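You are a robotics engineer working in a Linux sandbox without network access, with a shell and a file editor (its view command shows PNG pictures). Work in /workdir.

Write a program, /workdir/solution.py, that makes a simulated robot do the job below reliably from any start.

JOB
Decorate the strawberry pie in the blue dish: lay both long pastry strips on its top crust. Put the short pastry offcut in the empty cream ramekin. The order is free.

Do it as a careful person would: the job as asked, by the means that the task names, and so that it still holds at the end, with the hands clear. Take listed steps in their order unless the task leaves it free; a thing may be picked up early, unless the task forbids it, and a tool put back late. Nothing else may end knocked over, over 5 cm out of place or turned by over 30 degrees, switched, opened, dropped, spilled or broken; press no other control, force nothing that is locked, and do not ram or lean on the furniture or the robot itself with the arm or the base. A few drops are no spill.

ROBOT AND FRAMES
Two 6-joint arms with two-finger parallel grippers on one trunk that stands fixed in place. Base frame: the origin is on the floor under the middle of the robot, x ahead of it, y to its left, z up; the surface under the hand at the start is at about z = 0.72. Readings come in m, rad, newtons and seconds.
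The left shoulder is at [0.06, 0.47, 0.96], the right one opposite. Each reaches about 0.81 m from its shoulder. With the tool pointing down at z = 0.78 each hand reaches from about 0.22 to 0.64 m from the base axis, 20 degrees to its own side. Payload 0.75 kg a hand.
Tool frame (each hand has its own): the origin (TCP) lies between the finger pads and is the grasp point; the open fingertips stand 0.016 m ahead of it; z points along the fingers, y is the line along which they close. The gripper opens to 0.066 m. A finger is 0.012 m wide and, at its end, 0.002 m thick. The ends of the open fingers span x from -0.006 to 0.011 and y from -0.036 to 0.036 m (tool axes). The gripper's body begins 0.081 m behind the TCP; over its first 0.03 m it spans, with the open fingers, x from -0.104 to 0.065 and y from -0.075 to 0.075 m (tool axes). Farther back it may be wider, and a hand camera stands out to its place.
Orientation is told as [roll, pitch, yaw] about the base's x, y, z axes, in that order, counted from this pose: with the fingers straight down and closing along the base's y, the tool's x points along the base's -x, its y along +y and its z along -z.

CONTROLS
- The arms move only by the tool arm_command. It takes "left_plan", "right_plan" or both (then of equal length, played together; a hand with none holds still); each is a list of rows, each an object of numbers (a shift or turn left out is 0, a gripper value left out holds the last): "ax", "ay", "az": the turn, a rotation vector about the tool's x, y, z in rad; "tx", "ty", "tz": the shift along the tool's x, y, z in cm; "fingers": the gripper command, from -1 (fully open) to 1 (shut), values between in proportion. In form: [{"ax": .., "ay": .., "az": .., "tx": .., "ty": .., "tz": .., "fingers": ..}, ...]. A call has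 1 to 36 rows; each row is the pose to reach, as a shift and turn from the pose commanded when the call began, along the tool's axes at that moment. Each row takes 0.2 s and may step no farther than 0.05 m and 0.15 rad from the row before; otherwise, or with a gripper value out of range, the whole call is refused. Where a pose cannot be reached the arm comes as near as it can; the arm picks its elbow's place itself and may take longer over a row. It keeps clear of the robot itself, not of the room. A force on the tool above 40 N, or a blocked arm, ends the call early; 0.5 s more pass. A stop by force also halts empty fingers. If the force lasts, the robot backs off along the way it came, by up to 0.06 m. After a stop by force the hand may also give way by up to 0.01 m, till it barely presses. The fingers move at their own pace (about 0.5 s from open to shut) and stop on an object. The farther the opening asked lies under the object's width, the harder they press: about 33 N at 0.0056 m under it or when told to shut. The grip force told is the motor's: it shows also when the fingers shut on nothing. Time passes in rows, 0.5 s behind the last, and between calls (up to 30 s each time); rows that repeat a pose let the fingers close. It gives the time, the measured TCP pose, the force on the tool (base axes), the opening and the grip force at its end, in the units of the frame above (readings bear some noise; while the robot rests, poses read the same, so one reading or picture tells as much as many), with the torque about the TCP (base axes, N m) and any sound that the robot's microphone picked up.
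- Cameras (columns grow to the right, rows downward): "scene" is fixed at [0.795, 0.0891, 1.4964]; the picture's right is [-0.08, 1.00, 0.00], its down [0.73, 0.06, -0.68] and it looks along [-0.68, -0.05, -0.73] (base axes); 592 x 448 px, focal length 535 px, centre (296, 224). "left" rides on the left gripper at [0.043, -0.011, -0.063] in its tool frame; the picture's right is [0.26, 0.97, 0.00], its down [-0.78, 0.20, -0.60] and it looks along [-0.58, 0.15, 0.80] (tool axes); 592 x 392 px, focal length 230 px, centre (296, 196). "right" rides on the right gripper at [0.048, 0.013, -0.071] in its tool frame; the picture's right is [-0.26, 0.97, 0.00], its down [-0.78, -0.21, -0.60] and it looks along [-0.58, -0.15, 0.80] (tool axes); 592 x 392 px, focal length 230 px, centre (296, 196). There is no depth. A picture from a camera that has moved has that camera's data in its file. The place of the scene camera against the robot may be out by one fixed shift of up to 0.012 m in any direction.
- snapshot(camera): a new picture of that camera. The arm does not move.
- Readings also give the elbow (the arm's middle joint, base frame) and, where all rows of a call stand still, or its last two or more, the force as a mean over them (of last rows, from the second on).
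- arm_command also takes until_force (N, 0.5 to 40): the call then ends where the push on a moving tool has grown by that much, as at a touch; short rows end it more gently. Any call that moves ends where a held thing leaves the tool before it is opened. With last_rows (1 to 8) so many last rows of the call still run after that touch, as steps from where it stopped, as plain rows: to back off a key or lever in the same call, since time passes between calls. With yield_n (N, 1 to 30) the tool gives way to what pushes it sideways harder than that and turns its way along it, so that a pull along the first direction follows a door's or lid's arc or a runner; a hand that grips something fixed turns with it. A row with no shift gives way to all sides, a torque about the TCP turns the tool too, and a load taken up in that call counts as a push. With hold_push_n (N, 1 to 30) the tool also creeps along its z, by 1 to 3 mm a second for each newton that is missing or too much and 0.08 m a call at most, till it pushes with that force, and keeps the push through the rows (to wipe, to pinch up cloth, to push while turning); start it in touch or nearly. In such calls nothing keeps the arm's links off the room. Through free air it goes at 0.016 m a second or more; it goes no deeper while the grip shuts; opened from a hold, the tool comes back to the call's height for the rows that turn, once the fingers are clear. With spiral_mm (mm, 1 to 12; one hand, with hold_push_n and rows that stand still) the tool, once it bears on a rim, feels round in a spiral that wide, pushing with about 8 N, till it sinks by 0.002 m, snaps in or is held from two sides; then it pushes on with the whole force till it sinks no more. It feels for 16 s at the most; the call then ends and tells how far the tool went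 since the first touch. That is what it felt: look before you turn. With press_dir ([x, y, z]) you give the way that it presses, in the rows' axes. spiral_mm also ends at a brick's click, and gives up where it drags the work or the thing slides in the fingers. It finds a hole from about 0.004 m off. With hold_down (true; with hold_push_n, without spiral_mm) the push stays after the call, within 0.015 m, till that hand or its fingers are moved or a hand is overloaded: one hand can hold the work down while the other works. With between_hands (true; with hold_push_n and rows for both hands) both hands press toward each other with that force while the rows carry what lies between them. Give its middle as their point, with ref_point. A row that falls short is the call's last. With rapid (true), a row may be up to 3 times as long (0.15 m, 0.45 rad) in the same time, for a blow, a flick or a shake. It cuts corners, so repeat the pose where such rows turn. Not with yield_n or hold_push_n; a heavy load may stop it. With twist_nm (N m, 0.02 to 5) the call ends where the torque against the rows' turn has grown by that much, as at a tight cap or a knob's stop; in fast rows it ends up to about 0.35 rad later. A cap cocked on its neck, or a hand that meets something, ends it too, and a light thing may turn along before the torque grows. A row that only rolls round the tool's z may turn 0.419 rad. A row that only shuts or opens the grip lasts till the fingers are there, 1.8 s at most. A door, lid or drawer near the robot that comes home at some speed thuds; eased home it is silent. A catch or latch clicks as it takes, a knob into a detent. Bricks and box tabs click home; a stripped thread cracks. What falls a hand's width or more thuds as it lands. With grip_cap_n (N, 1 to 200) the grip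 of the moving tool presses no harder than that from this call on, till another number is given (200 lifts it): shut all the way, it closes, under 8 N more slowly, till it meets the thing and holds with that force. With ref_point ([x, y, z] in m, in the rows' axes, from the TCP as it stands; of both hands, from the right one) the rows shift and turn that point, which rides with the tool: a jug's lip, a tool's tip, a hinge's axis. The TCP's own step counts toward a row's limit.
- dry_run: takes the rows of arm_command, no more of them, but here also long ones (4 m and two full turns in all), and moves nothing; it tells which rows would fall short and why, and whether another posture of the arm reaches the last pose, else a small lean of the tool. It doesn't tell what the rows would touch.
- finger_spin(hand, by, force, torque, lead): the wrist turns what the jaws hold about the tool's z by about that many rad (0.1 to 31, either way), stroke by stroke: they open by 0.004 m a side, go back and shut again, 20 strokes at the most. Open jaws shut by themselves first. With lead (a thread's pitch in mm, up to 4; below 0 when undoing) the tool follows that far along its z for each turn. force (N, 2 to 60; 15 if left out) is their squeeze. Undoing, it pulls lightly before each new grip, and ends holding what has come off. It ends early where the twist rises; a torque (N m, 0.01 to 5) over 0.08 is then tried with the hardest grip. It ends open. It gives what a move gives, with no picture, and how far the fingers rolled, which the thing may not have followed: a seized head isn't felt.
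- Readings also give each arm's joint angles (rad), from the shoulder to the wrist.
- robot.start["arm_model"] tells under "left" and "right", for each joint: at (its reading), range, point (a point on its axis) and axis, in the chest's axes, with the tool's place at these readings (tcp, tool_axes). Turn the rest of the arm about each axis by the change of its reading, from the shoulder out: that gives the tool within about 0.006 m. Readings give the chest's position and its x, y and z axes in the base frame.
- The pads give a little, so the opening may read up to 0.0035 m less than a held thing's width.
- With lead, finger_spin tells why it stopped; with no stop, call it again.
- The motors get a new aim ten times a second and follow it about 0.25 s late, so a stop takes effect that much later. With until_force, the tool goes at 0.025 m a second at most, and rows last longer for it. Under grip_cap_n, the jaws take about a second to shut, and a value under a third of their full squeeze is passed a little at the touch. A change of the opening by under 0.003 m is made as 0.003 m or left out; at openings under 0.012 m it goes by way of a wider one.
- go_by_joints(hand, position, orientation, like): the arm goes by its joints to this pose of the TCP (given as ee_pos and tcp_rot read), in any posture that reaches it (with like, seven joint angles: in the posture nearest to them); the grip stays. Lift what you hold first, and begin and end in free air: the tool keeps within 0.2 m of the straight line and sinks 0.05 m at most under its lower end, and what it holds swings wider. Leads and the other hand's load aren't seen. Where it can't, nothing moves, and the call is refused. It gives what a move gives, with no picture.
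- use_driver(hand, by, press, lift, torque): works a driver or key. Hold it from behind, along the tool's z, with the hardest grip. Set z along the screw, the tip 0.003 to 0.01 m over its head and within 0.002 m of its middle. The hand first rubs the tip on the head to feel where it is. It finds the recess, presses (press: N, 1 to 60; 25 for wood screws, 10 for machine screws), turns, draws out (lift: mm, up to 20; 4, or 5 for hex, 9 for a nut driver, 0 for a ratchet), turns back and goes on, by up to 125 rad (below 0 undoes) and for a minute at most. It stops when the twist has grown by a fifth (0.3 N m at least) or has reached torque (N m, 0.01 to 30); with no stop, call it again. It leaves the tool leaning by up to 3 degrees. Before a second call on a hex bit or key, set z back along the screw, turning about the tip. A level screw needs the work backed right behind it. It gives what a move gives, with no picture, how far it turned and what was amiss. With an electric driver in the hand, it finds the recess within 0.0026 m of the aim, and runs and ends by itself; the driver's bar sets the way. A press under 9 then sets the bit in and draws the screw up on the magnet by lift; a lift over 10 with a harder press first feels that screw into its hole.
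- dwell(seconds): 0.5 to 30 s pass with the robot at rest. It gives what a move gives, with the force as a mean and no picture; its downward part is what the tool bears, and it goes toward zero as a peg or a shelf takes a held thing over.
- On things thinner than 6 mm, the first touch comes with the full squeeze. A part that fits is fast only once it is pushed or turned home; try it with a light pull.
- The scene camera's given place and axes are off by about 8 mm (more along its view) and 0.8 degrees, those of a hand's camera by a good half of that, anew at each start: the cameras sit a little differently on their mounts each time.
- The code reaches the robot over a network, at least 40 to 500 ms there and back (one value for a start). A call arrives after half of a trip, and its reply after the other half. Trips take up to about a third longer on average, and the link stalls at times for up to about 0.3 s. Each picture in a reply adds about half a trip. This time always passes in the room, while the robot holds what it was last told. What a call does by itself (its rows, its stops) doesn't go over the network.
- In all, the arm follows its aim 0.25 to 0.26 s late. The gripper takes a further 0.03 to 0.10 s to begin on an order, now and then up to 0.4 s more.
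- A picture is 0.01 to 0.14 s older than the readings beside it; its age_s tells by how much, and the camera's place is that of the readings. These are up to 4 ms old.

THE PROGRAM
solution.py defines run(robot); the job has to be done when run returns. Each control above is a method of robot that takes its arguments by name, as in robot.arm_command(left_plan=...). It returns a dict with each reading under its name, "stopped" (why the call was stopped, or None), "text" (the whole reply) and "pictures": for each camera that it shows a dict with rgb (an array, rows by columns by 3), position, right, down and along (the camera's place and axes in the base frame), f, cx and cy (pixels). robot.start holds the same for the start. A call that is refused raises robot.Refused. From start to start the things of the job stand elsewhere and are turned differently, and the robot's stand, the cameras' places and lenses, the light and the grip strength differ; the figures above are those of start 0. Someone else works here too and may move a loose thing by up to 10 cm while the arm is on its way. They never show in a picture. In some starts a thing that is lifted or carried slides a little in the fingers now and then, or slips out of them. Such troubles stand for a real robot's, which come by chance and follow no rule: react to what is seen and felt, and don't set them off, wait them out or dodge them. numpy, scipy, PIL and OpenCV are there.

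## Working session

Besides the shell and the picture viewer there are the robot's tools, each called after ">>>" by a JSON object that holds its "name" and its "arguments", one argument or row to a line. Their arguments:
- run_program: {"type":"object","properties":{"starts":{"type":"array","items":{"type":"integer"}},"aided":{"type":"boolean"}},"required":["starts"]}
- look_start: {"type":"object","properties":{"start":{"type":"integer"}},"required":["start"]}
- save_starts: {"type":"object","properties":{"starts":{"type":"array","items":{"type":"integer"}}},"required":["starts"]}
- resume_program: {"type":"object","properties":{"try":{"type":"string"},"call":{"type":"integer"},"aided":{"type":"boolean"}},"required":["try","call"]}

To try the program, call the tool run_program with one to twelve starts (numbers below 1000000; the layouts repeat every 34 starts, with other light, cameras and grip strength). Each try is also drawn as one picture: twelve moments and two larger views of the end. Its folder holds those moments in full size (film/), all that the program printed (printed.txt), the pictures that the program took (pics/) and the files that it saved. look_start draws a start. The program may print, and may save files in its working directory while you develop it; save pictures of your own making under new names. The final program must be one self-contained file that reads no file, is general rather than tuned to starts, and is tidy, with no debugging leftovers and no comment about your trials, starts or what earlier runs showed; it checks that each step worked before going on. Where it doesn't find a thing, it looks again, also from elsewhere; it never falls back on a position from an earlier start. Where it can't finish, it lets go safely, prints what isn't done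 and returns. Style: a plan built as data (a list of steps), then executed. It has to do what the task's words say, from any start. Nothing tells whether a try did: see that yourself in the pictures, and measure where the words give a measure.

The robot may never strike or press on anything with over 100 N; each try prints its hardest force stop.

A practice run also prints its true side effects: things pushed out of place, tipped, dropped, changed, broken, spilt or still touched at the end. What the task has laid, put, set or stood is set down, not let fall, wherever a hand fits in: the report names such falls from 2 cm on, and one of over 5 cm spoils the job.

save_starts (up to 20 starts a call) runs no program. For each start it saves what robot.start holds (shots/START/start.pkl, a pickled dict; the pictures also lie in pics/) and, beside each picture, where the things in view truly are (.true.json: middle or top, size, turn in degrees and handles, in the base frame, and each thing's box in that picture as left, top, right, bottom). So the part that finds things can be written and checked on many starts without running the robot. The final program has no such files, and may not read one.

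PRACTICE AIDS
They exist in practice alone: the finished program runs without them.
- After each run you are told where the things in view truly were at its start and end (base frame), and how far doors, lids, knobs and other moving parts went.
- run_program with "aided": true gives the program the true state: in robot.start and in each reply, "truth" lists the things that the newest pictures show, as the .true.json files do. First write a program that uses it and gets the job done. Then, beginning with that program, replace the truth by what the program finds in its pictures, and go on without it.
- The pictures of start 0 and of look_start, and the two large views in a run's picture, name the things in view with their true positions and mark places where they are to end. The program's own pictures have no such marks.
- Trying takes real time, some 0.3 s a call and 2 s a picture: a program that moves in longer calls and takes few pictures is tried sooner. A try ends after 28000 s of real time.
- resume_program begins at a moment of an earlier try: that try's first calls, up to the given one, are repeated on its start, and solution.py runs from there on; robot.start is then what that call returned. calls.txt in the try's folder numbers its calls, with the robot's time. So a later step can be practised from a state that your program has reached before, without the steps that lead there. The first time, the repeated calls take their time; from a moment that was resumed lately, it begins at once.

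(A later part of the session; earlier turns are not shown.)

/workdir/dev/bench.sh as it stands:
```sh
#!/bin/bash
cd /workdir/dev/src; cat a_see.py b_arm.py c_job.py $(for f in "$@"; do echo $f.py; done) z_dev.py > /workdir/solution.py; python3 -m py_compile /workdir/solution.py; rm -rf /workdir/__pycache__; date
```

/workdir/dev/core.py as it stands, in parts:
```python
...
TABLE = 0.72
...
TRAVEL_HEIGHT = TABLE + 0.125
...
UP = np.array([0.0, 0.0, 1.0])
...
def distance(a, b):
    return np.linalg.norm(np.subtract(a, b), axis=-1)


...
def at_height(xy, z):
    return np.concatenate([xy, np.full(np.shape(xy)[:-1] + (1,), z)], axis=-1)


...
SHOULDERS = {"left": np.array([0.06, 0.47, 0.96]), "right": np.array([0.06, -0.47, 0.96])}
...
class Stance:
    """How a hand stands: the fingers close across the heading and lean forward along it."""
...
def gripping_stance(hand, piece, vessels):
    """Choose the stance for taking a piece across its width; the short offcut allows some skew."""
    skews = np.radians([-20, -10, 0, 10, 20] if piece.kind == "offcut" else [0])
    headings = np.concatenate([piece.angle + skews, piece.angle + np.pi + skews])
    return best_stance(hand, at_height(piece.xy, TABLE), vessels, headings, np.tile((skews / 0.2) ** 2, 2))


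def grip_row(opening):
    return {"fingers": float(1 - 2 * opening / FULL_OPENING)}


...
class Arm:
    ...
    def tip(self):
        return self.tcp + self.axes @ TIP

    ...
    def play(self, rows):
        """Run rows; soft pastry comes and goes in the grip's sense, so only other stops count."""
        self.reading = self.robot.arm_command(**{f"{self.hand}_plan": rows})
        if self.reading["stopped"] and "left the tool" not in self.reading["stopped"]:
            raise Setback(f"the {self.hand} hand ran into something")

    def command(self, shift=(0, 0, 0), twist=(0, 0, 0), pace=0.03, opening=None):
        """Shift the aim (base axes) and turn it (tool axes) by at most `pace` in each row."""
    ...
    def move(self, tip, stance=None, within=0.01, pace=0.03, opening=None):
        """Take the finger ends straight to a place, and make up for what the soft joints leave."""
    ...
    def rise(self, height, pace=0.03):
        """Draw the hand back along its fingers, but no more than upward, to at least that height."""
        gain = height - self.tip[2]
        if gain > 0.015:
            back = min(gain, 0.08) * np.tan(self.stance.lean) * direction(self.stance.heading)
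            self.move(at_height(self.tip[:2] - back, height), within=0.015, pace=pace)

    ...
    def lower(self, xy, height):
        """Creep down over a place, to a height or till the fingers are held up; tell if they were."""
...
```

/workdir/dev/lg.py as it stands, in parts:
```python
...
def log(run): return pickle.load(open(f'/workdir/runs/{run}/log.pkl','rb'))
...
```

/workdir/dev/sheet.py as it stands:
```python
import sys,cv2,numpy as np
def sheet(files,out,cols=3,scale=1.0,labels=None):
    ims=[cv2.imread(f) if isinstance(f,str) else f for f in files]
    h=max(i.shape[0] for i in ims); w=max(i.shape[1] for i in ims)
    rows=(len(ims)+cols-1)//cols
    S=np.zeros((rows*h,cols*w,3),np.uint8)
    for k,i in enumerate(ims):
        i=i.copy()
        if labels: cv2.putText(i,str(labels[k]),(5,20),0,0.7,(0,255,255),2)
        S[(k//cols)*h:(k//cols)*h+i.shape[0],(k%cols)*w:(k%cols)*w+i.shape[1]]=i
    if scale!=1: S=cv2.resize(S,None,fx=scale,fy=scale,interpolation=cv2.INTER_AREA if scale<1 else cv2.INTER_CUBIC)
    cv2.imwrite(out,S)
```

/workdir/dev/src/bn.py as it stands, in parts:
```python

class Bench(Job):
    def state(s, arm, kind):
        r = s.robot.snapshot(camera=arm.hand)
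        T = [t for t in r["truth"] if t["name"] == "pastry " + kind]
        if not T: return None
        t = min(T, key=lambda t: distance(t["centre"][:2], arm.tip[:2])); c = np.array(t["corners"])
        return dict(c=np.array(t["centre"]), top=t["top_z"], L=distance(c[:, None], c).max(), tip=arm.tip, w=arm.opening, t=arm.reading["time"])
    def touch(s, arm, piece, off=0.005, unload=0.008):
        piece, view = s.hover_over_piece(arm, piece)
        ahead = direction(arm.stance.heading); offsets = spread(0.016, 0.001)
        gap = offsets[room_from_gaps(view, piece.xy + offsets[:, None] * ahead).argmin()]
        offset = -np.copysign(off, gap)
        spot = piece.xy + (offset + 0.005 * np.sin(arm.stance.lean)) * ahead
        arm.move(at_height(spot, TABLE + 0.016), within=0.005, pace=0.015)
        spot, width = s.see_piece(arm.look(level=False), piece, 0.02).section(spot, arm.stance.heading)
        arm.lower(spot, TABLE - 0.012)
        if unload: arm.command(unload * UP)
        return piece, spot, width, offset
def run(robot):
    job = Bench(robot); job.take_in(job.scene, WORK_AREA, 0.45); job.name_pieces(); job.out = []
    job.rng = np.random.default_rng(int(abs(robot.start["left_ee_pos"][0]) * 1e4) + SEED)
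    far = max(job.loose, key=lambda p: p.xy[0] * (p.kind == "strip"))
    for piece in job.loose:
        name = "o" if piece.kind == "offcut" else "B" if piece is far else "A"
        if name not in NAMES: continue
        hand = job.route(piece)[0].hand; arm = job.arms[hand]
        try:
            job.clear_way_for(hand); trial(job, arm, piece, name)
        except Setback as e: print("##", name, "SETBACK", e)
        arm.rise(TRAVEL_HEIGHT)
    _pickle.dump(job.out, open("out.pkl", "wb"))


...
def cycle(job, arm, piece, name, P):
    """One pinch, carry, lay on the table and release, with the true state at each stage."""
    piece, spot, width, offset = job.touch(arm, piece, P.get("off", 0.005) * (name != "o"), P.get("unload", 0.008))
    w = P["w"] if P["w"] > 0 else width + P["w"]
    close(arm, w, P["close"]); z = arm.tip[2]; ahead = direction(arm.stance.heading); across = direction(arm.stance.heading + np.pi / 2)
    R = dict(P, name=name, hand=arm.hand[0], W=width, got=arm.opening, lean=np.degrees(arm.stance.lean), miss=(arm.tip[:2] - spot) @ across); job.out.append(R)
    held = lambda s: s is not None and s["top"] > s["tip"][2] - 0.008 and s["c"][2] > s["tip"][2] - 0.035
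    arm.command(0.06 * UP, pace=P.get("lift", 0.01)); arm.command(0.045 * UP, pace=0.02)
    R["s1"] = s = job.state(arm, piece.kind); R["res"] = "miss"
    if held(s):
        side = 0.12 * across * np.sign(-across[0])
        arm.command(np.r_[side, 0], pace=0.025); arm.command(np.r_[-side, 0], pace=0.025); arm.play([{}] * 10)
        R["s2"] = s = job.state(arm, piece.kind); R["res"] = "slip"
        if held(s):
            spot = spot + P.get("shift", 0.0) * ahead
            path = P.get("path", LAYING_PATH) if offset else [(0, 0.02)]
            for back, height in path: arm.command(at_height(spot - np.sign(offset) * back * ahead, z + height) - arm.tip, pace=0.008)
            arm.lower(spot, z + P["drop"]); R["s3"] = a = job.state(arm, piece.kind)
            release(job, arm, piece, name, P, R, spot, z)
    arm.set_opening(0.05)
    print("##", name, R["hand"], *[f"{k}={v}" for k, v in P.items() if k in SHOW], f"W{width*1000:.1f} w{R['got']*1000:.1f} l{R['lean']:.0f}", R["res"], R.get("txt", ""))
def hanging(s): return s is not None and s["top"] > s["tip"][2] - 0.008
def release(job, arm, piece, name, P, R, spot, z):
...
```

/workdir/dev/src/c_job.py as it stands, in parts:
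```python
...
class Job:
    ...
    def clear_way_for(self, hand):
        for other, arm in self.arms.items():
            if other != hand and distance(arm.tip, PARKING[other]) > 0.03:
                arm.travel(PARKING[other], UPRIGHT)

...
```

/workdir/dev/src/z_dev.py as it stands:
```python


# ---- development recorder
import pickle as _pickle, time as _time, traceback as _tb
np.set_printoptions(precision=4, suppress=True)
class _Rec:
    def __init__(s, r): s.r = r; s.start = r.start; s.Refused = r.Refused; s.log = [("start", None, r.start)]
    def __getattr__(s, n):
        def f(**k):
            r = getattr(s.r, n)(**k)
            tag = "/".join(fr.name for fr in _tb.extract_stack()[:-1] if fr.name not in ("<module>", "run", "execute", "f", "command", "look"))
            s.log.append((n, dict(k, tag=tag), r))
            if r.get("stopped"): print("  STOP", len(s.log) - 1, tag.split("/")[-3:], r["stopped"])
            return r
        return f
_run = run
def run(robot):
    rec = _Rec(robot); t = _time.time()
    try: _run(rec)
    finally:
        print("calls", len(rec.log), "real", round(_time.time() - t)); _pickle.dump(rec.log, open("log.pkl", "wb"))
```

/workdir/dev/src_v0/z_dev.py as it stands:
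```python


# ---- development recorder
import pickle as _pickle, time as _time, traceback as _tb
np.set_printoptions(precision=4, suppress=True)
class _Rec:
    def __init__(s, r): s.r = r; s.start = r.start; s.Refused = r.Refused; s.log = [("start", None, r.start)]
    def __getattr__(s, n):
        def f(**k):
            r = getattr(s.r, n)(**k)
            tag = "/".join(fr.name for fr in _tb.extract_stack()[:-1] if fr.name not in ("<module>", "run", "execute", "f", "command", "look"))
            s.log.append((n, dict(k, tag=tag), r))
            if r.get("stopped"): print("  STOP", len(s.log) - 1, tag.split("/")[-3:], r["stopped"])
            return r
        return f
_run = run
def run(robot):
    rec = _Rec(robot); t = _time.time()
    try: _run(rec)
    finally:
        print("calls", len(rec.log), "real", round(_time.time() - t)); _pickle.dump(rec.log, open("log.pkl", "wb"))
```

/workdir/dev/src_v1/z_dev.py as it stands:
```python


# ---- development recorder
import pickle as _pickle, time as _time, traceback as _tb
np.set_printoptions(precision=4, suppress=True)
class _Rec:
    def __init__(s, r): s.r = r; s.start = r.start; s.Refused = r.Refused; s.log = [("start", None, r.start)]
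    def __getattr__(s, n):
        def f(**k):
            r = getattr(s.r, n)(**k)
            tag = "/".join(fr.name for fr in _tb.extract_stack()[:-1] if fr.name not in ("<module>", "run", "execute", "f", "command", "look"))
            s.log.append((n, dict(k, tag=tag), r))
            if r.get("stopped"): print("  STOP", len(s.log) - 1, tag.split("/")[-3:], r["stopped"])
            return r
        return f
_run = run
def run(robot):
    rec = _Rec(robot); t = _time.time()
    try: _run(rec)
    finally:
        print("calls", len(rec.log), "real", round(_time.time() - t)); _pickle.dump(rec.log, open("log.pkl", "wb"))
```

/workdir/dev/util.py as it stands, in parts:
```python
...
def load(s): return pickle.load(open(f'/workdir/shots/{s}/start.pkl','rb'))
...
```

View /workdir/dev/view/a.png

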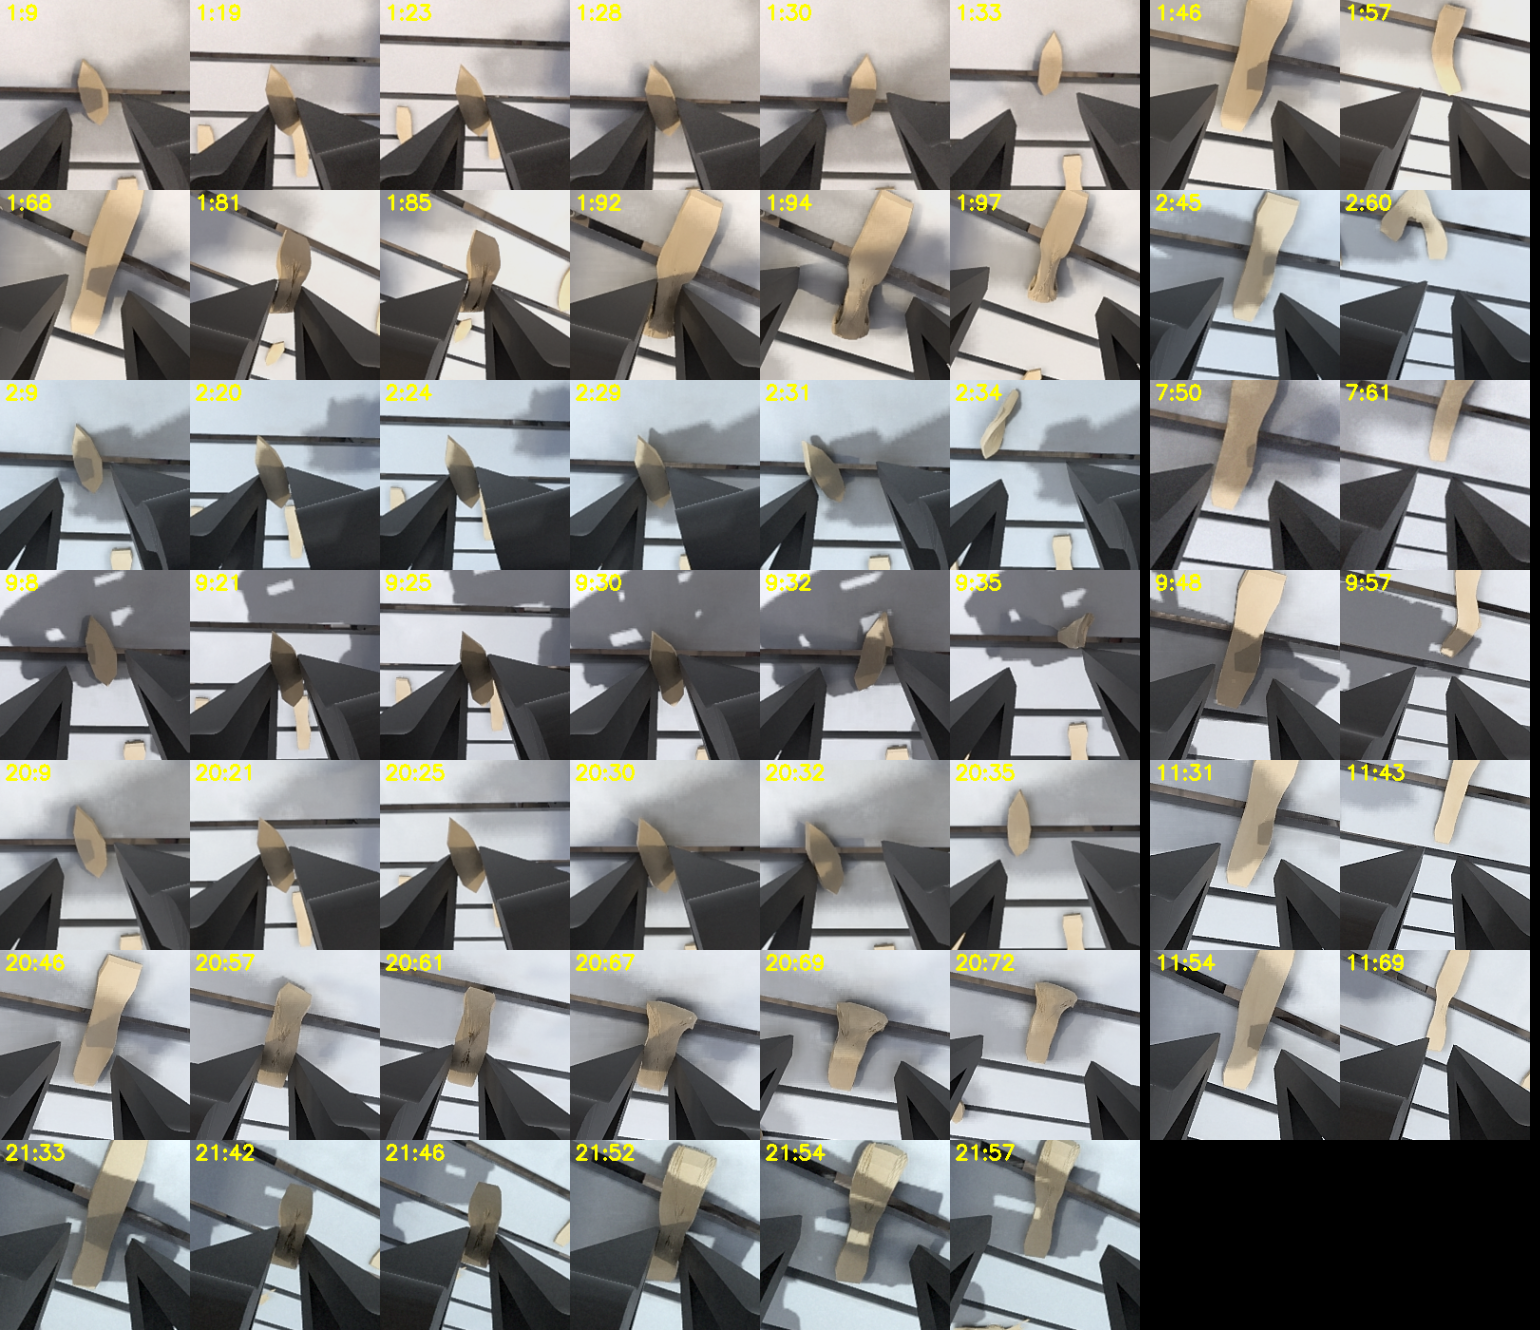

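```bash
cd /workdir; cat > dev/tz.py <<'E'
import sys,glob; sys.path.insert(0,'dev')
from lg import *
for d in sorted(glob.glob(f'runs/{sys.argv[1]}_start*')):
    G=log(d[5:]); O=pickle.load(open(d+'/out.pkl','rb')); j=0
    for i,(n,k,r) in enumerate(G):
        if n=='arm_command' and 'touch/lower' in k['tag'] and 'touch/lower' not in G[i+1][1]['tag']:
            h='left' if 'left_plan' in k else 'right'; R=O[j]; j+=1
            if R['name'] not in sys.argv[2] or (len(sys.argv)>3 and not eval(sys.argv[3])): continue
            rs=[g[2] for g in G[i-4:i+3] if g[0]=='arm_command']; z=np.array([x[h+'_ee_pos'][2] for x in rs])*1000
            print(d[15:],R['name'],R['res'],'sq%.1f'%((R['W']-R['got'])*1000),'l%.0f'%R['lean'],'y%.1f'%(R['miss']*1000),'z',np.round(z-736,1),'F',np.round([x[h+'_wrist_force'][2] for x in rs]).astype(int),'g',rs[-1][h+'_grasp_force'])
E
python3 dev/tz.py 020 ABo "R['w']<0"
```

```text
 A ok sq2.9 l3 y-1.6 z [4.5 2.7 0.6 0.5 0.5 0.5 0.5] F [ 6  7  9 10 12  1  2] g 0.0
 o ok sq3.0 l3 y-1.5 z [8.4 5.6 3.4 3.4 2.9 2.9 2.6] F [5 6 5 5 7 0 0] g 0.4
 B miss sq3.0 l9 y-1.7 z [8.1 3.7 2.1 2.1 2.  2.1 2.9] F [ 4  4  6  8 11  3  4] g 0.1
 A ok sq3.0 l3 y-0.7 z [4.5 2.1 0.9 0.9 0.9 0.8 0.8] F [ 6  4  7  9 11  4  4] g 0.5
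1 B miss sq2.1 l9 y-0.8 z [ 3.4  3.  -0.9 -0.9 -1.2 -1.2 -1.3] F [6 6 5 4 7 1 2] g 0.0
1 A miss sq2.8 l3 y-0.3 z [ 0.5 -0.8 -1.4 -1.4 -1.4 -1.3 -1.5] F [ 3  4  7 10 11  6  5] g 0.0
 o ok sq2.9 l3 y-0.1 z [7.5 4.3 3.3 3.3 3.3 3.3 3.4] F [ 5  4  7 10 14  4  1] g 1.4
 B miss sq1.8 l9 y-1.4 z [ 0.8 -1.1 -2.  -2.  -2.1 -2.1 -2.1] F [ 4  4  8 11 13  5  5] g 0.1
0 o ok sq2.7 l0 y-0.3 z [3.7 1.7 0.1 0.  0.1 0.2 0.2] F [ 5  5  8 10 15  3  4] g 0.1
0 B ok sq2.7 l9 y0.4 z [6.4 4.6 2.  2.1 2.1 2.1 2. ] F [ 5  5  5  8 10  4  3] g 2.1
1 A ok sq2.7 l3 y-0.8 z [6.6 5.1 4.7 4.6 4.6 4.6] F [ 6  6  7 11  1  2] g 0.1
3 o ok sq2.9 l0 y1.8 z [4.1 2.7 0.8 0.8 0.8 0.8 0.9] F [ 5  5  7 11 14  4  5] g 0.0
 A ok sq2.6 l3 y-1.9 z [5.5 2.1 1.1 1.1 1.1 1.3 1.2] F [ 6  4  7 10 12  3  3] g 0.2
 B miss sq3.1 l9 y-0.0 z [5.9 1.9 1.1 1.1 1.1 1.1 1.1] F [ 4  4  7  8 11  4  4] g 0.3
 A ok sq3.3 l3 y-1.1 z [3.6 1.8 0.7 0.7 0.6 0.6 0.8] F [ 3  5  8 12 13  5  3] g 0.1
 o stuck5 sq2.8 l3 y0.9 z [ 2.2  0.5 -1.5 -1.5 -1.5 -1.6 -1.1] F [ 5  6  8 10 13  3  4] g 0.1
 B miss sq4.5 l9 y2.0 z [8.  5.2 5.1 5.1 5.1 5.2] F [ 5  6  8 10  2  1] g 1.7
```

```bash
cd /workdir; python3 - <<'E'
s=open('dev/src/bn.py').read()
s=s.replace('''        try:
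            job.clear_way_for(hand); trial(job, arm, piece, name)
        except Setback as e: print("##", name, "SETBACK", e)
        arm.rise(TRAVEL_HEIGHT)
''','''        for job.round in range(REPEAT):
            try:
                job.clear_way_for(hand); trial(job, arm, piece, name)
            except Setback as e: print("##", name, "SETBACK", e); break
            if job.out[-1]["res"] == "stuck": break
            piece = replace(piece, xy=job.out[-1]["xy"])
        arm.rise(TRAVEL_HEIGHT)
''')
s=s.replace('''    piece, spot, width, offset = job.touch(arm, piece, P.get("off", 0.005) * (name != "o"), P.get("unload", 0.008))
''','''    global LEANS
    LEANS = np.radians([P["lean"]]) if P.get("lean") is not None else ALL_LEANS
    if not np.isfinite(gripping_stance(arm.hand, piece, job.vessels).strain): LEANS = ALL_LEANS
    piece, spot, width, offset = job.touch(arm, piece, P.get("off", 0.005) * (name != "o"), P.get("unload", 0.008))
    LEANS = ALL_LEANS
''').replace("R = dict(P, name=name,","R = dict(P, round=job.round, xy=piece.xy, name=name,").replace("class Bench(Job):","ALL_LEANS = LEANS; REPEAT = 1\nclass Bench(Job):")
s=s.replace('''    print("##", name, R["hand"], *[f"{k}={v}" for k, v in P.items() if k in SHOW], f"W{width*1000:.1f} w{R['got']*1000:.1f} l{R['lean']:.0f}", R["res"], R.get("txt", ""))
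''','')
open('dev/src/bn.py','w').write(s)
E
sed -i 's/if r.get("stopped"): print/if r.get("stopped") and "left the tool" not in r["stopped"]: print/' dev/src/z_dev.py
cat > dev/src/w5.py <<'E'

SEED = 3; NAMES = "oAB"; REPEAT = 2
def trial(job, arm, piece, name):
    c = job.rng.choice
    lean = float(c({"o": [2, 20, 35], "A": [2, 9, 20], "B": [2, 2, 9]}[name])); sq = float(c({"o": [2, 3, 4], "A": [3, 4], "B": [3, 4.5, 6]}[name]))
    cycle(job, arm, piece, name, dict(w=-sq / 1000, close="fast", drop=0.004, lean=lean))
E
cat > dev/tab.py <<'E'
import sys,glob,pickle,numpy as np
def load(runs):
    O=[]
    for r in runs.split(','):
        for d in sorted(glob.glob(f'/workdir/runs/{r}_start*')):
            try: O+=[dict(R,run=d[15:].replace('_start','_').lstrip('0'),sq=(R['W']-R['got'])*1000,j=j) for j,R in enumerate(pickle.load(open(d+'/out.pkl','rb'))) if 'res' in R]
            except FileNotFoundError: print('no out',d)
    return O
if __name__=='__main__':
    O=load(sys.argv[1]); key=eval('lambda R:('+sys.argv[2]+',)'); keep=eval('lambda R:'+(sys.argv[3] if len(sys.argv)>3 else 'True'))
    O=[R for R in O if keep(R)]
    for k in sorted({key(R) for R in O}):
        G=sorted([R for R in O if key(R)==k],key=lambda R:R['sq'])
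        print(*k,f"{sum(R['res']=='ok' for R in G)}/{len(G)}:",' '.join(f"{R['sq']:.1f}{chr(39)*R.get('round',0)}"+(f"[{R['s5']['L']*1000:.0f}]" if R['res']=='ok' else f"{R['res'].upper()}({R['run']}:{R['j']})") for R in G))
E
dev/bench.sh bn w5
```

```text
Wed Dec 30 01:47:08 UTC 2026
```

>>> {"name": "run_program", "arguments": {
  "starts": [0,1,2,3,7,9,11,20,23,24],
  "aided": true
}}

```text
start 0: the program ran to its end; ended at 122 s after 99 calls; force stops 0; side effects: strip is still touched; picture: runs/021_start0/film.png
truly, at the start (base frame, m): pastry offcut middle [0.379, -0.07, 0.722]; ramekin middle [0.255, -0.263, 0.743], turned -52.0 degrees; pastry strip middle [0.349, 0.028, 0.722]; strawberry pie middle [0.372, 0.337, 0.753]; pastry strip middle [0.449, 0.035, 0.722]; pie dish middle [0.372, 0.334, 0.751], turned 0.0 degrees; baking sheet middle [0.39, 0.33, 0.729], turned 0.0 degrees
truly, at the end (base frame, m): pastry offcut middle [0.359, -0.068, 0.722]; ramekin middle [0.255, -0.263, 0.743], turned -52.0 degrees; pastry strip middle [0.349, 0.028, 0.722]; strawberry pie middle [0.372, 0.337, 0.753]; pastry strip middle [0.458, 0.029, 0.732]; pie dish middle [0.372, 0.334, 0.751], turned 0.0 degrees; baking sheet middle [0.39, 0.33, 0.729], turned 0.0 degrees
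## A SETBACK the strip is not where it was
calls 100 real 229

start 1: the program ran to its end; ended at 258 s after 198 calls; force stops 0; side effects: none; picture: runs/021_start1/film.png
truly, at the start (base frame, m): pastry offcut middle [0.379, -0.07, 0.722]; ramekin middle [0.327, -0.271, 0.743], turned -156.0 degrees; pastry strip middle [0.349, 0.028, 0.722]; strawberry pie middle [0.372, 0.337, 0.753]; pastry strip middle [0.449, 0.035, 0.722]; pie dish middle [0.372, 0.334, 0.751], turned 0.0 degrees; baking sheet middle [0.39, 0.33, 0.729], turned 0.0 degrees
truly, at the end (base frame, m): pastry offcut middle [0.383, -0.072, 0.722]; ramekin middle [0.327, -0.271, 0.743], turned -156.0 degrees; pastry strip middle [0.353, 0.033, 0.726]; strawberry pie middle [0.372, 0.337, 0.753]; pastry strip middle [0.453, 0.036, 0.723]; pie dish middle [0.372, 0.334, 0.751], turned 0.0 degrees; baking sheet middle [0.39, 0.33, 0.729], turned 0.0 degrees
calls 199 real 788

start 2: the program ran to its end; ended at 146 s after 99 calls; force stops 0; side effects: strip is still touched; picture: runs/021_start2/film.png
truly, at the start (base frame, m): pastry offcut middle [0.379, -0.07, 0.722]; ramekin middle [0.354, -0.291, 0.743], turned -179.0 degrees; pastry strip middle [0.349, 0.028, 0.722]; strawberry pie middle [0.372, 0.337, 0.753]; pastry strip middle [0.449, 0.035, 0.722]; pie dish middle [0.372, 0.334, 0.751], turned 0.0 degrees; baking sheet middle [0.39, 0.33, 0.729], turned 0.0 degrees
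truly, at the end (base frame, m): pastry offcut middle [0.416, -0.094, 0.722]; ramekin middle [0.354, -0.291, 0.743], turned -179.0 degrees; pastry strip middle [0.326, 0.029, 0.724]; strawberry pie middle [0.372, 0.337, 0.753]; pastry strip middle [0.435, 0.047, 0.729]; pie dish middle [0.372, 0.334, 0.751], turned 0.0 degrees; baking sheet middle [0.39, 0.33, 0.729], turned 0.0 degrees; dough ball middle [0.555, -0.668, 0.753]
## A SETBACK the strip is not where it was
calls 100 real 325

start 3: the program ran to its end; ended at 236 s after 187 calls; force stops 1, the hardest at 40 N; side effects: none; picture: runs/021_start3/film.png
truly, at the start (base frame, m): pastry offcut middle [0.379, -0.07, 0.722]; ramekin middle [0.28, -0.134, 0.743], turned 69.0 degrees; pastry strip middle [0.349, 0.028, 0.722]; strawberry pie middle [0.372, 0.337, 0.753]; pastry strip middle [0.449, 0.035, 0.722]; pie dish middle [0.372, 0.334, 0.751], turned 0.0 degrees; baking sheet middle [0.39, 0.33, 0.729], turned 0.0 degrees
truly, at the end (base frame, m): pastry offcut middle [0.378, -0.071, 0.722]; ramekin middle [0.281, -0.227, 0.743], turned 71.0 degrees; pastry strip middle [0.349, 0.034, 0.726]; strawberry pie middle [0.372, 0.337, 0.753]; pastry strip middle [0.44, 0.034, 0.724]; pie dish middle [0.372, 0.334, 0.751], turned 0.0 degrees; baking sheet middle [0.39, 0.33, 0.729], turned 0.0 degrees
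  STOP 60 ['touch', 'lower', 'play'] stopped in row 1 (right hand): the force on the tool passed its limit at 40 N (the readings are from after the stop); the commanded pose is now the measured one
## o SETBACK the right hand ran into something
## B SETBACK the strip is not where it was
calls 188 real 511

start 7: the program ran to its end; ended at 154 s after 148 calls; force stops 0; side effects: strip is still touched; picture: runs/021_start7/film.png
truly, at the start (base frame, m): pastry offcut middle [0.379, -0.07, 0.722]; ramekin middle [0.258, -0.24, 0.743], turned 50.0 degrees; pastry strip middle [0.349, 0.028, 0.722]; strawberry pie middle [0.372, 0.337, 0.753]; pastry strip middle [0.449, 0.035, 0.722]; pie dish middle [0.372, 0.334, 0.751], turned 0.0 degrees; baking sheet middle [0.39, 0.33, 0.729], turned 0.0 degrees
truly, at the end (base frame, m): pastry offcut middle [0.361, -0.107, 0.723]; ramekin middle [0.258, -0.24, 0.743], turned 50.0 degrees; pastry strip middle [0.349, 0.028, 0.722]; strawberry pie middle [0.372, 0.337, 0.753]; pastry strip middle [0.39, 0.045, 0.779]; pie dish middle [0.372, 0.334, 0.751], turned 0.0 degrees; baking sheet middle [0.39, 0.33, 0.729], turned 0.0 degrees
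## A SETBACK the strip is not where it was
calls 149 real 300

start 9: the program ran to its end; ended at 187 s after 165 calls; force stops 0; side effects: none; picture: runs/021_start9/film.png
truly, at the start (base frame, m): pastry offcut middle [0.379, -0.07, 0.722]; ramekin middle [0.275, -0.206, 0.743], turned -97.0 degrees; pastry strip middle [0.349, 0.028, 0.722]; strawberry pie middle [0.372, 0.337, 0.753]; pastry strip middle [0.449, 0.035, 0.722]; pie dish middle [0.372, 0.334, 0.751], turned 0.0 degrees; baking sheet middle [0.39, 0.33, 0.729], turned 0.0 degrees
truly, at the end (base frame, m): pastry offcut middle [0.334, -0.087, 0.724]; ramekin middle [0.275, -0.206, 0.743], turned -97.0 degrees; pastry strip middle [0.352, 0.022, 0.724]; strawberry pie middle [0.372, 0.337, 0.753]; pastry strip middle [0.462, 0.033, 0.722]; pie dish middle [0.372, 0.334, 0.751], turned 0.0 degrees; baking sheet middle [0.39, 0.33, 0.729], turned 0.0 degrees
## B SETBACK the strip is not where it was
calls 166 real 475

start 11: the program ran to its end; ended at 124 s after 124 calls; force stops 0; side effects: none; picture: runs/021_start11/film.png
truly, at the start (base frame, m): pastry offcut middle [0.379, -0.07, 0.722]; ramekin middle [0.256, -0.147, 0.743], turned -174.0 degrees; pastry strip middle [0.349, 0.028, 0.722]; strawberry pie middle [0.372, 0.337, 0.753]; pastry strip middle [0.449, 0.035, 0.722]; pie dish middle [0.372, 0.334, 0.751], turned 0.0 degrees; baking sheet middle [0.39, 0.33, 0.729], turned 0.0 degrees
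truly, at the end (base frame, m): pastry offcut middle [0.376, -0.073, 0.722]; ramekin middle [0.256, -0.147, 0.743], turned -174.0 degrees; pastry strip middle [0.35, 0.029, 0.722]; strawberry pie middle [0.372, 0.337, 0.753]; pastry strip middle [0.355, 0.049, 0.725]; pie dish middle [0.372, 0.334, 0.751], turned 0.0 degrees; baking sheet middle [0.39, 0.33, 0.729], turned 0.0 degrees
## B SETBACK the strip is not where it was
calls 125 real 267

start 20: the program ran to its end; ended at 135 s after 117 calls; force stops 0; side effects: strip is still touched; picture: runs/021_start20/film.png
truly, at the start (base frame, m): pastry offcut middle [0.379, -0.07, 0.722]; ramekin middle [0.286, -0.161, 0.743], turned -35.0 degrees; pastry strip middle [0.349, 0.028, 0.722]; strawberry pie middle [0.372, 0.337, 0.753]; pastry strip middle [0.449, 0.035, 0.722]; pie dish middle [0.372, 0.334, 0.751], turned 0.0 degrees; baking sheet middle [0.39, 0.33, 0.729], turned 0.0 degrees
truly, at the end (base frame, m): pastry offcut middle [0.38, -0.075, 0.722]; ramekin middle [0.286, -0.161, 0.743], turned -35.0 degrees; pastry strip middle [0.345, 0.034, 0.722]; strawberry pie middle [0.372, 0.337, 0.753]; pastry strip middle [0.408, 0.073, 0.746]; pie dish middle [0.372, 0.334, 0.751], turned 0.0 degrees; baking sheet middle [0.39, 0.33, 0.729], turned 0.0 degrees; dough ball middle [0.555, -0.668, 0.753]
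## o SETBACK the right hand did not get to [0.34 0.01 0.83]
## A SETBACK the strip is not where it was
calls 118 real 443

start 23: the program ran to its end; ended at 191 s after 194 calls; force stops 0; side effects: none; picture: runs/021_start23/film.png
truly, at the start (base frame, m): pastry offcut middle [0.379, -0.07, 0.722]; ramekin middle [0.325, -0.147, 0.743], turned 121.0 degrees; pastry strip middle [0.349, 0.028, 0.722]; strawberry pie middle [0.372, 0.337, 0.753]; pastry strip middle [0.449, 0.035, 0.722]; pie dish middle [0.372, 0.334, 0.751], turned 0.0 degrees; baking sheet middle [0.39, 0.33, 0.729], turned 0.0 degrees
truly, at the end (base frame, m): pastry offcut middle [0.263, -0.102, 0.722]; ramekin middle [0.325, -0.147, 0.743], turned 121.0 degrees; pastry strip middle [0.348, 0.029, 0.726]; strawberry pie middle [0.372, 0.337, 0.753]; pastry strip middle [0.43, 0.02, 0.724]; pie dish middle [0.372, 0.334, 0.751], turned 0.0 degrees; baking sheet middle [0.39, 0.33, 0.729], turned 0.0 degrees
calls 195 real 454

start 24: the program ran to its end; ended at 250 s after 215 calls; force stops 0; side effects: none; picture: runs/021_start24/film.png
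truly, at the start (base frame, m): pastry offcut middle [0.379, -0.07, 0.722]; ramekin middle [0.256, -0.161, 0.743], turned -23.0 degrees; pastry strip middle [0.349, 0.028, 0.722]; strawberry pie middle [0.372, 0.337, 0.753]; pastry strip middle [0.449, 0.035, 0.722]; pie dish middle [0.372, 0.334, 0.751], turned 0.0 degrees; baking sheet middle [0.39, 0.33, 0.729], turned 0.0 degrees
truly, at the end (base frame, m): pastry offcut middle [0.406, -0.062, 0.722]; ramekin middle [0.256, -0.161, 0.743], turned -23.0 degrees; pastry strip middle [0.362, 0.044, 0.724]; strawberry pie middle [0.372, 0.337, 0.753]; pastry strip middle [0.448, 0.028, 0.724]; pie dish middle [0.372, 0.334, 0.751], turned 0.0 degrees; baking sheet middle [0.39, 0.33, 0.729], turned 0.0 degrees
calls 216 real 562
```

```bash
cd /workdir; python3 dev/tab.py 021 "R['name'],round(R['lean'])"
```

```text
A 2 6/7: 2.5MISS(21_24:4) 3.1[61] 3.2'[37] 4.0'[64] 4.6'[57] 5.0'[60] 5.9'[57]
A 9 1/3: 3.2MISS(21_1:4) 4.0[70] 4.1MISS(21_20:2)
A 20 1/3: 2.9'MISS(21_11:4) 3.9[44] 4.9MISS(21_11:3)
B 2 5/8: 3.4'[58] 3.9[60] 4.1MISS(21_2:1) 4.8[64] 4.9'SLIP(21_7:3) 5.9[51] 6.1STUCK(21_0:2) 6.5'[59]
B 9 1/7: 2.7STUCK(21_20:1) 2.8SLIP(21_11:2) 3.2'MISS(21_23:3) 3.4STUCK5(21_3:1) 5.4'SLIP(21_2:2) 5.8[67] 6.2SLIP(21_23:2)
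o 2 4/7: 3.0STUCK(21_2:0) 3.3STUCK(21_9:0) 3.7'[38] 4.1[37] 4.2[37] 4.3'[37] 4.4'MISS(21_0:1)
o 20 1/5: 2.0'SLIP(21_23:1) 2.1'MISS(21_1:1) 2.3MISS(21_11:0) 4.5STUCK15(21_24:0) 4.6[37]
o 35 1/4: 1.4MISS(21_0:0) 3.1MISS(21_20:0) 3.2[37] 3.8'MISS(21_11:1)
```

```bash
cd /workdir; python3 - <<'E'
import sys; sys.path.insert(0,'dev')
from lg import *
from tab import load
for R in load('020,021'):
    if R['res'] in('stuck','stuck15'):
        run='0'+R['run'].replace('_','_start'); i=[i for i,(n,k,r) in enumerate(log(run)) if n=='arm_command' and r['time']==R['s5']['t']][0]
        print(run,R['name'],R['hand'],R['res'],'sq%.1f'%R['sq'],'call',i,'L%.0f'%(R['s5']['L']*1000))
E
cat > dev/src/w6.py <<'E'


class Bare(Arm):
    def __init__(s, robot, hand):
        s.robot, s.hand, s.reading, s.error, s.mount, s.load = robot, hand, robot.start, np.eye(3), np.zeros(3), None
        a = s.read_axes; s.stance = Stance(np.arctan2(-a[0, 1], a[1, 1]), 0.0)
def run(robot):
    robot.start = robot.arm_command(left_plan=[dict(tx=0.0)])
    arm = min((Bare(robot, h) for h in SHOULDERS), key=lambda a: a.tip[2]); home = arm.tip
    def st():
        T = [t for t in robot.snapshot(camera=arm.hand)["truth"] if t["name"] in ("pastry strip", "pastry offcut")]
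        t = max(T, key=lambda t: t["top_z"]); c = np.array(t["corners"])
        return t["top_z"] > arm.tip[2] - 0.01, f"(L{distance(c[:, None], c).max()*1000:.0f} c{t['centre'][2]*1000-720:.0f})"
    def rapid(rows): arm.reading = robot.arm_command(**{arm.hand + "_plan": rows}, rapid=True)
    def down(h): arm.command(at_height(home[:2], TABLE + h + 0.008) - arm.tip, pace=0.01); arm.lower(home[:2], TABLE + h)
    def up(): arm.move(home, pace=0.01)
    stuck, txt = st(); out = [txt]
    for m in METHODS:
        if not stuck: break
        t0 = arm.reading["time"]
        if m == "flutter": arm.play([grip_row(w) for w in (0.024, 0.032) * 12])
        if m == "lowflutter": down(0.004); arm.play([grip_row(w) for w in (0.02, 0.032) * 10]); up()
        if m == "wait": arm.play([{}] * 36)
        if m == "shake": rapid([dict(tz=z) for z in (-4, -4, 0.5, 0.5) * 8] + [{}])
        if m == "sway": rapid([dict(ty=z) for z in (-3, -3, 3, 3) * 8] + [{}])
        if m == "spin": arm.play([dict(az=z) for z in (0.4, 0, -0.4, 0) * 8])
        if m == "slide": down(0.003); arm.play([dict(tx=x) for x in (1, 2, 3, 2, 1, 0, -1, -2, -3, -2, -1, 0) * 2]); up()
        if m == "scrape": down(-0.01); arm.command(0.004 * UP); arm.play([dict(ty=x) for x in (1, 2, 2, 1, 0, -1, -2, -2, -1, 0) * 2]); up()
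        if m == "repinch": down(0.001); arm.play([grip_row(0.012)] * 2 + [grip_row(0.04)] * 2); up()
        if m == "tap": down(0.006); arm.play([dict(tz=z) for z in (1.5, 1.5, -2.5, -2.5) * 4]); up()
        stuck, txt = st(); out.append(f"{m}{arm.reading['time']-t0:.0f}s{txt}{'-' if stuck else '+'}")
    print(*out)
E
echo 'METHODS = ["flutter", "spin", "sway", "shake", "lowflutter", "slide", "repinch", "scrape", "tap"]' > dev/src/m.py; dev/bench.sh w6 m
```

```text
020_start0 o r stuck sq10.3 call 33 L40
020_start24 o r stuck sq8.5 call 35 L34
020_start24 B l stuck sq12.8 call 81 L49
020_start5 o r stuck sq7.7 call 31 L47
020_start7 o r stuck sq11.4 call 33 L69
021_start0 B l stuck sq6.1 call 81 L56
021_start2 o r stuck sq3.0 call 34 L33
021_start20 B l stuck sq2.7 call 76 L51
021_start24 o r stuck15 sq4.5 call 35 L37
021_start9 o r stuck sq3.3 call 33 L40
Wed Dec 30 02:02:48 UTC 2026
```

```bash
cd /workdir; ls; ls dev dev/src; cat dev/src/m.py 2>/dev/null || cat dev/m.py; cat dev/bench.sh
```

```text
dev
pics
runs
shots
solution.py
start0
dev:
bench.sh
bp.py
build.sh
col.py
core.py
crops.py
hold.py
lg.py
lib0.py
mine.py
out.py
ov.py
rel.py
res.sh
sheet.py
slat.py
sp.py
src
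src_v0
src_v1
t_bare.py
t_ctr.py
t_feat.py
t_gap.py
t_plan.py
t_see.py
t_seq.py
t_shape.py
t_stuck.py
tab.py
tipcal.py
tipfit.py
tz.py
util.py
view

dev/src:
a_see.py
b_arm.py
bench.py
bn.py
c_job.py
m.py
v1.py
v2.py
v3.py
v4.py
v5.py
v6.py
v7.py
v8.py
w1.py
w2.py
w3.py
w4.py
w5.py
w6.py
z_dev.py
METHODS = ["flutter", "spin", "sway", "shake", "lowflutter", "slide", "repinch", "scrape", "tap"]
#!/bin/bash
cd /workdir/dev/src; cat a_see.py b_arm.py c_job.py $(for f in "$@"; do echo $f.py; done) z_dev.py > /workdir/solution.py; python3 -m py_compile /workdir/solution.py; rm -rf /workdir/__pycache__; date
```

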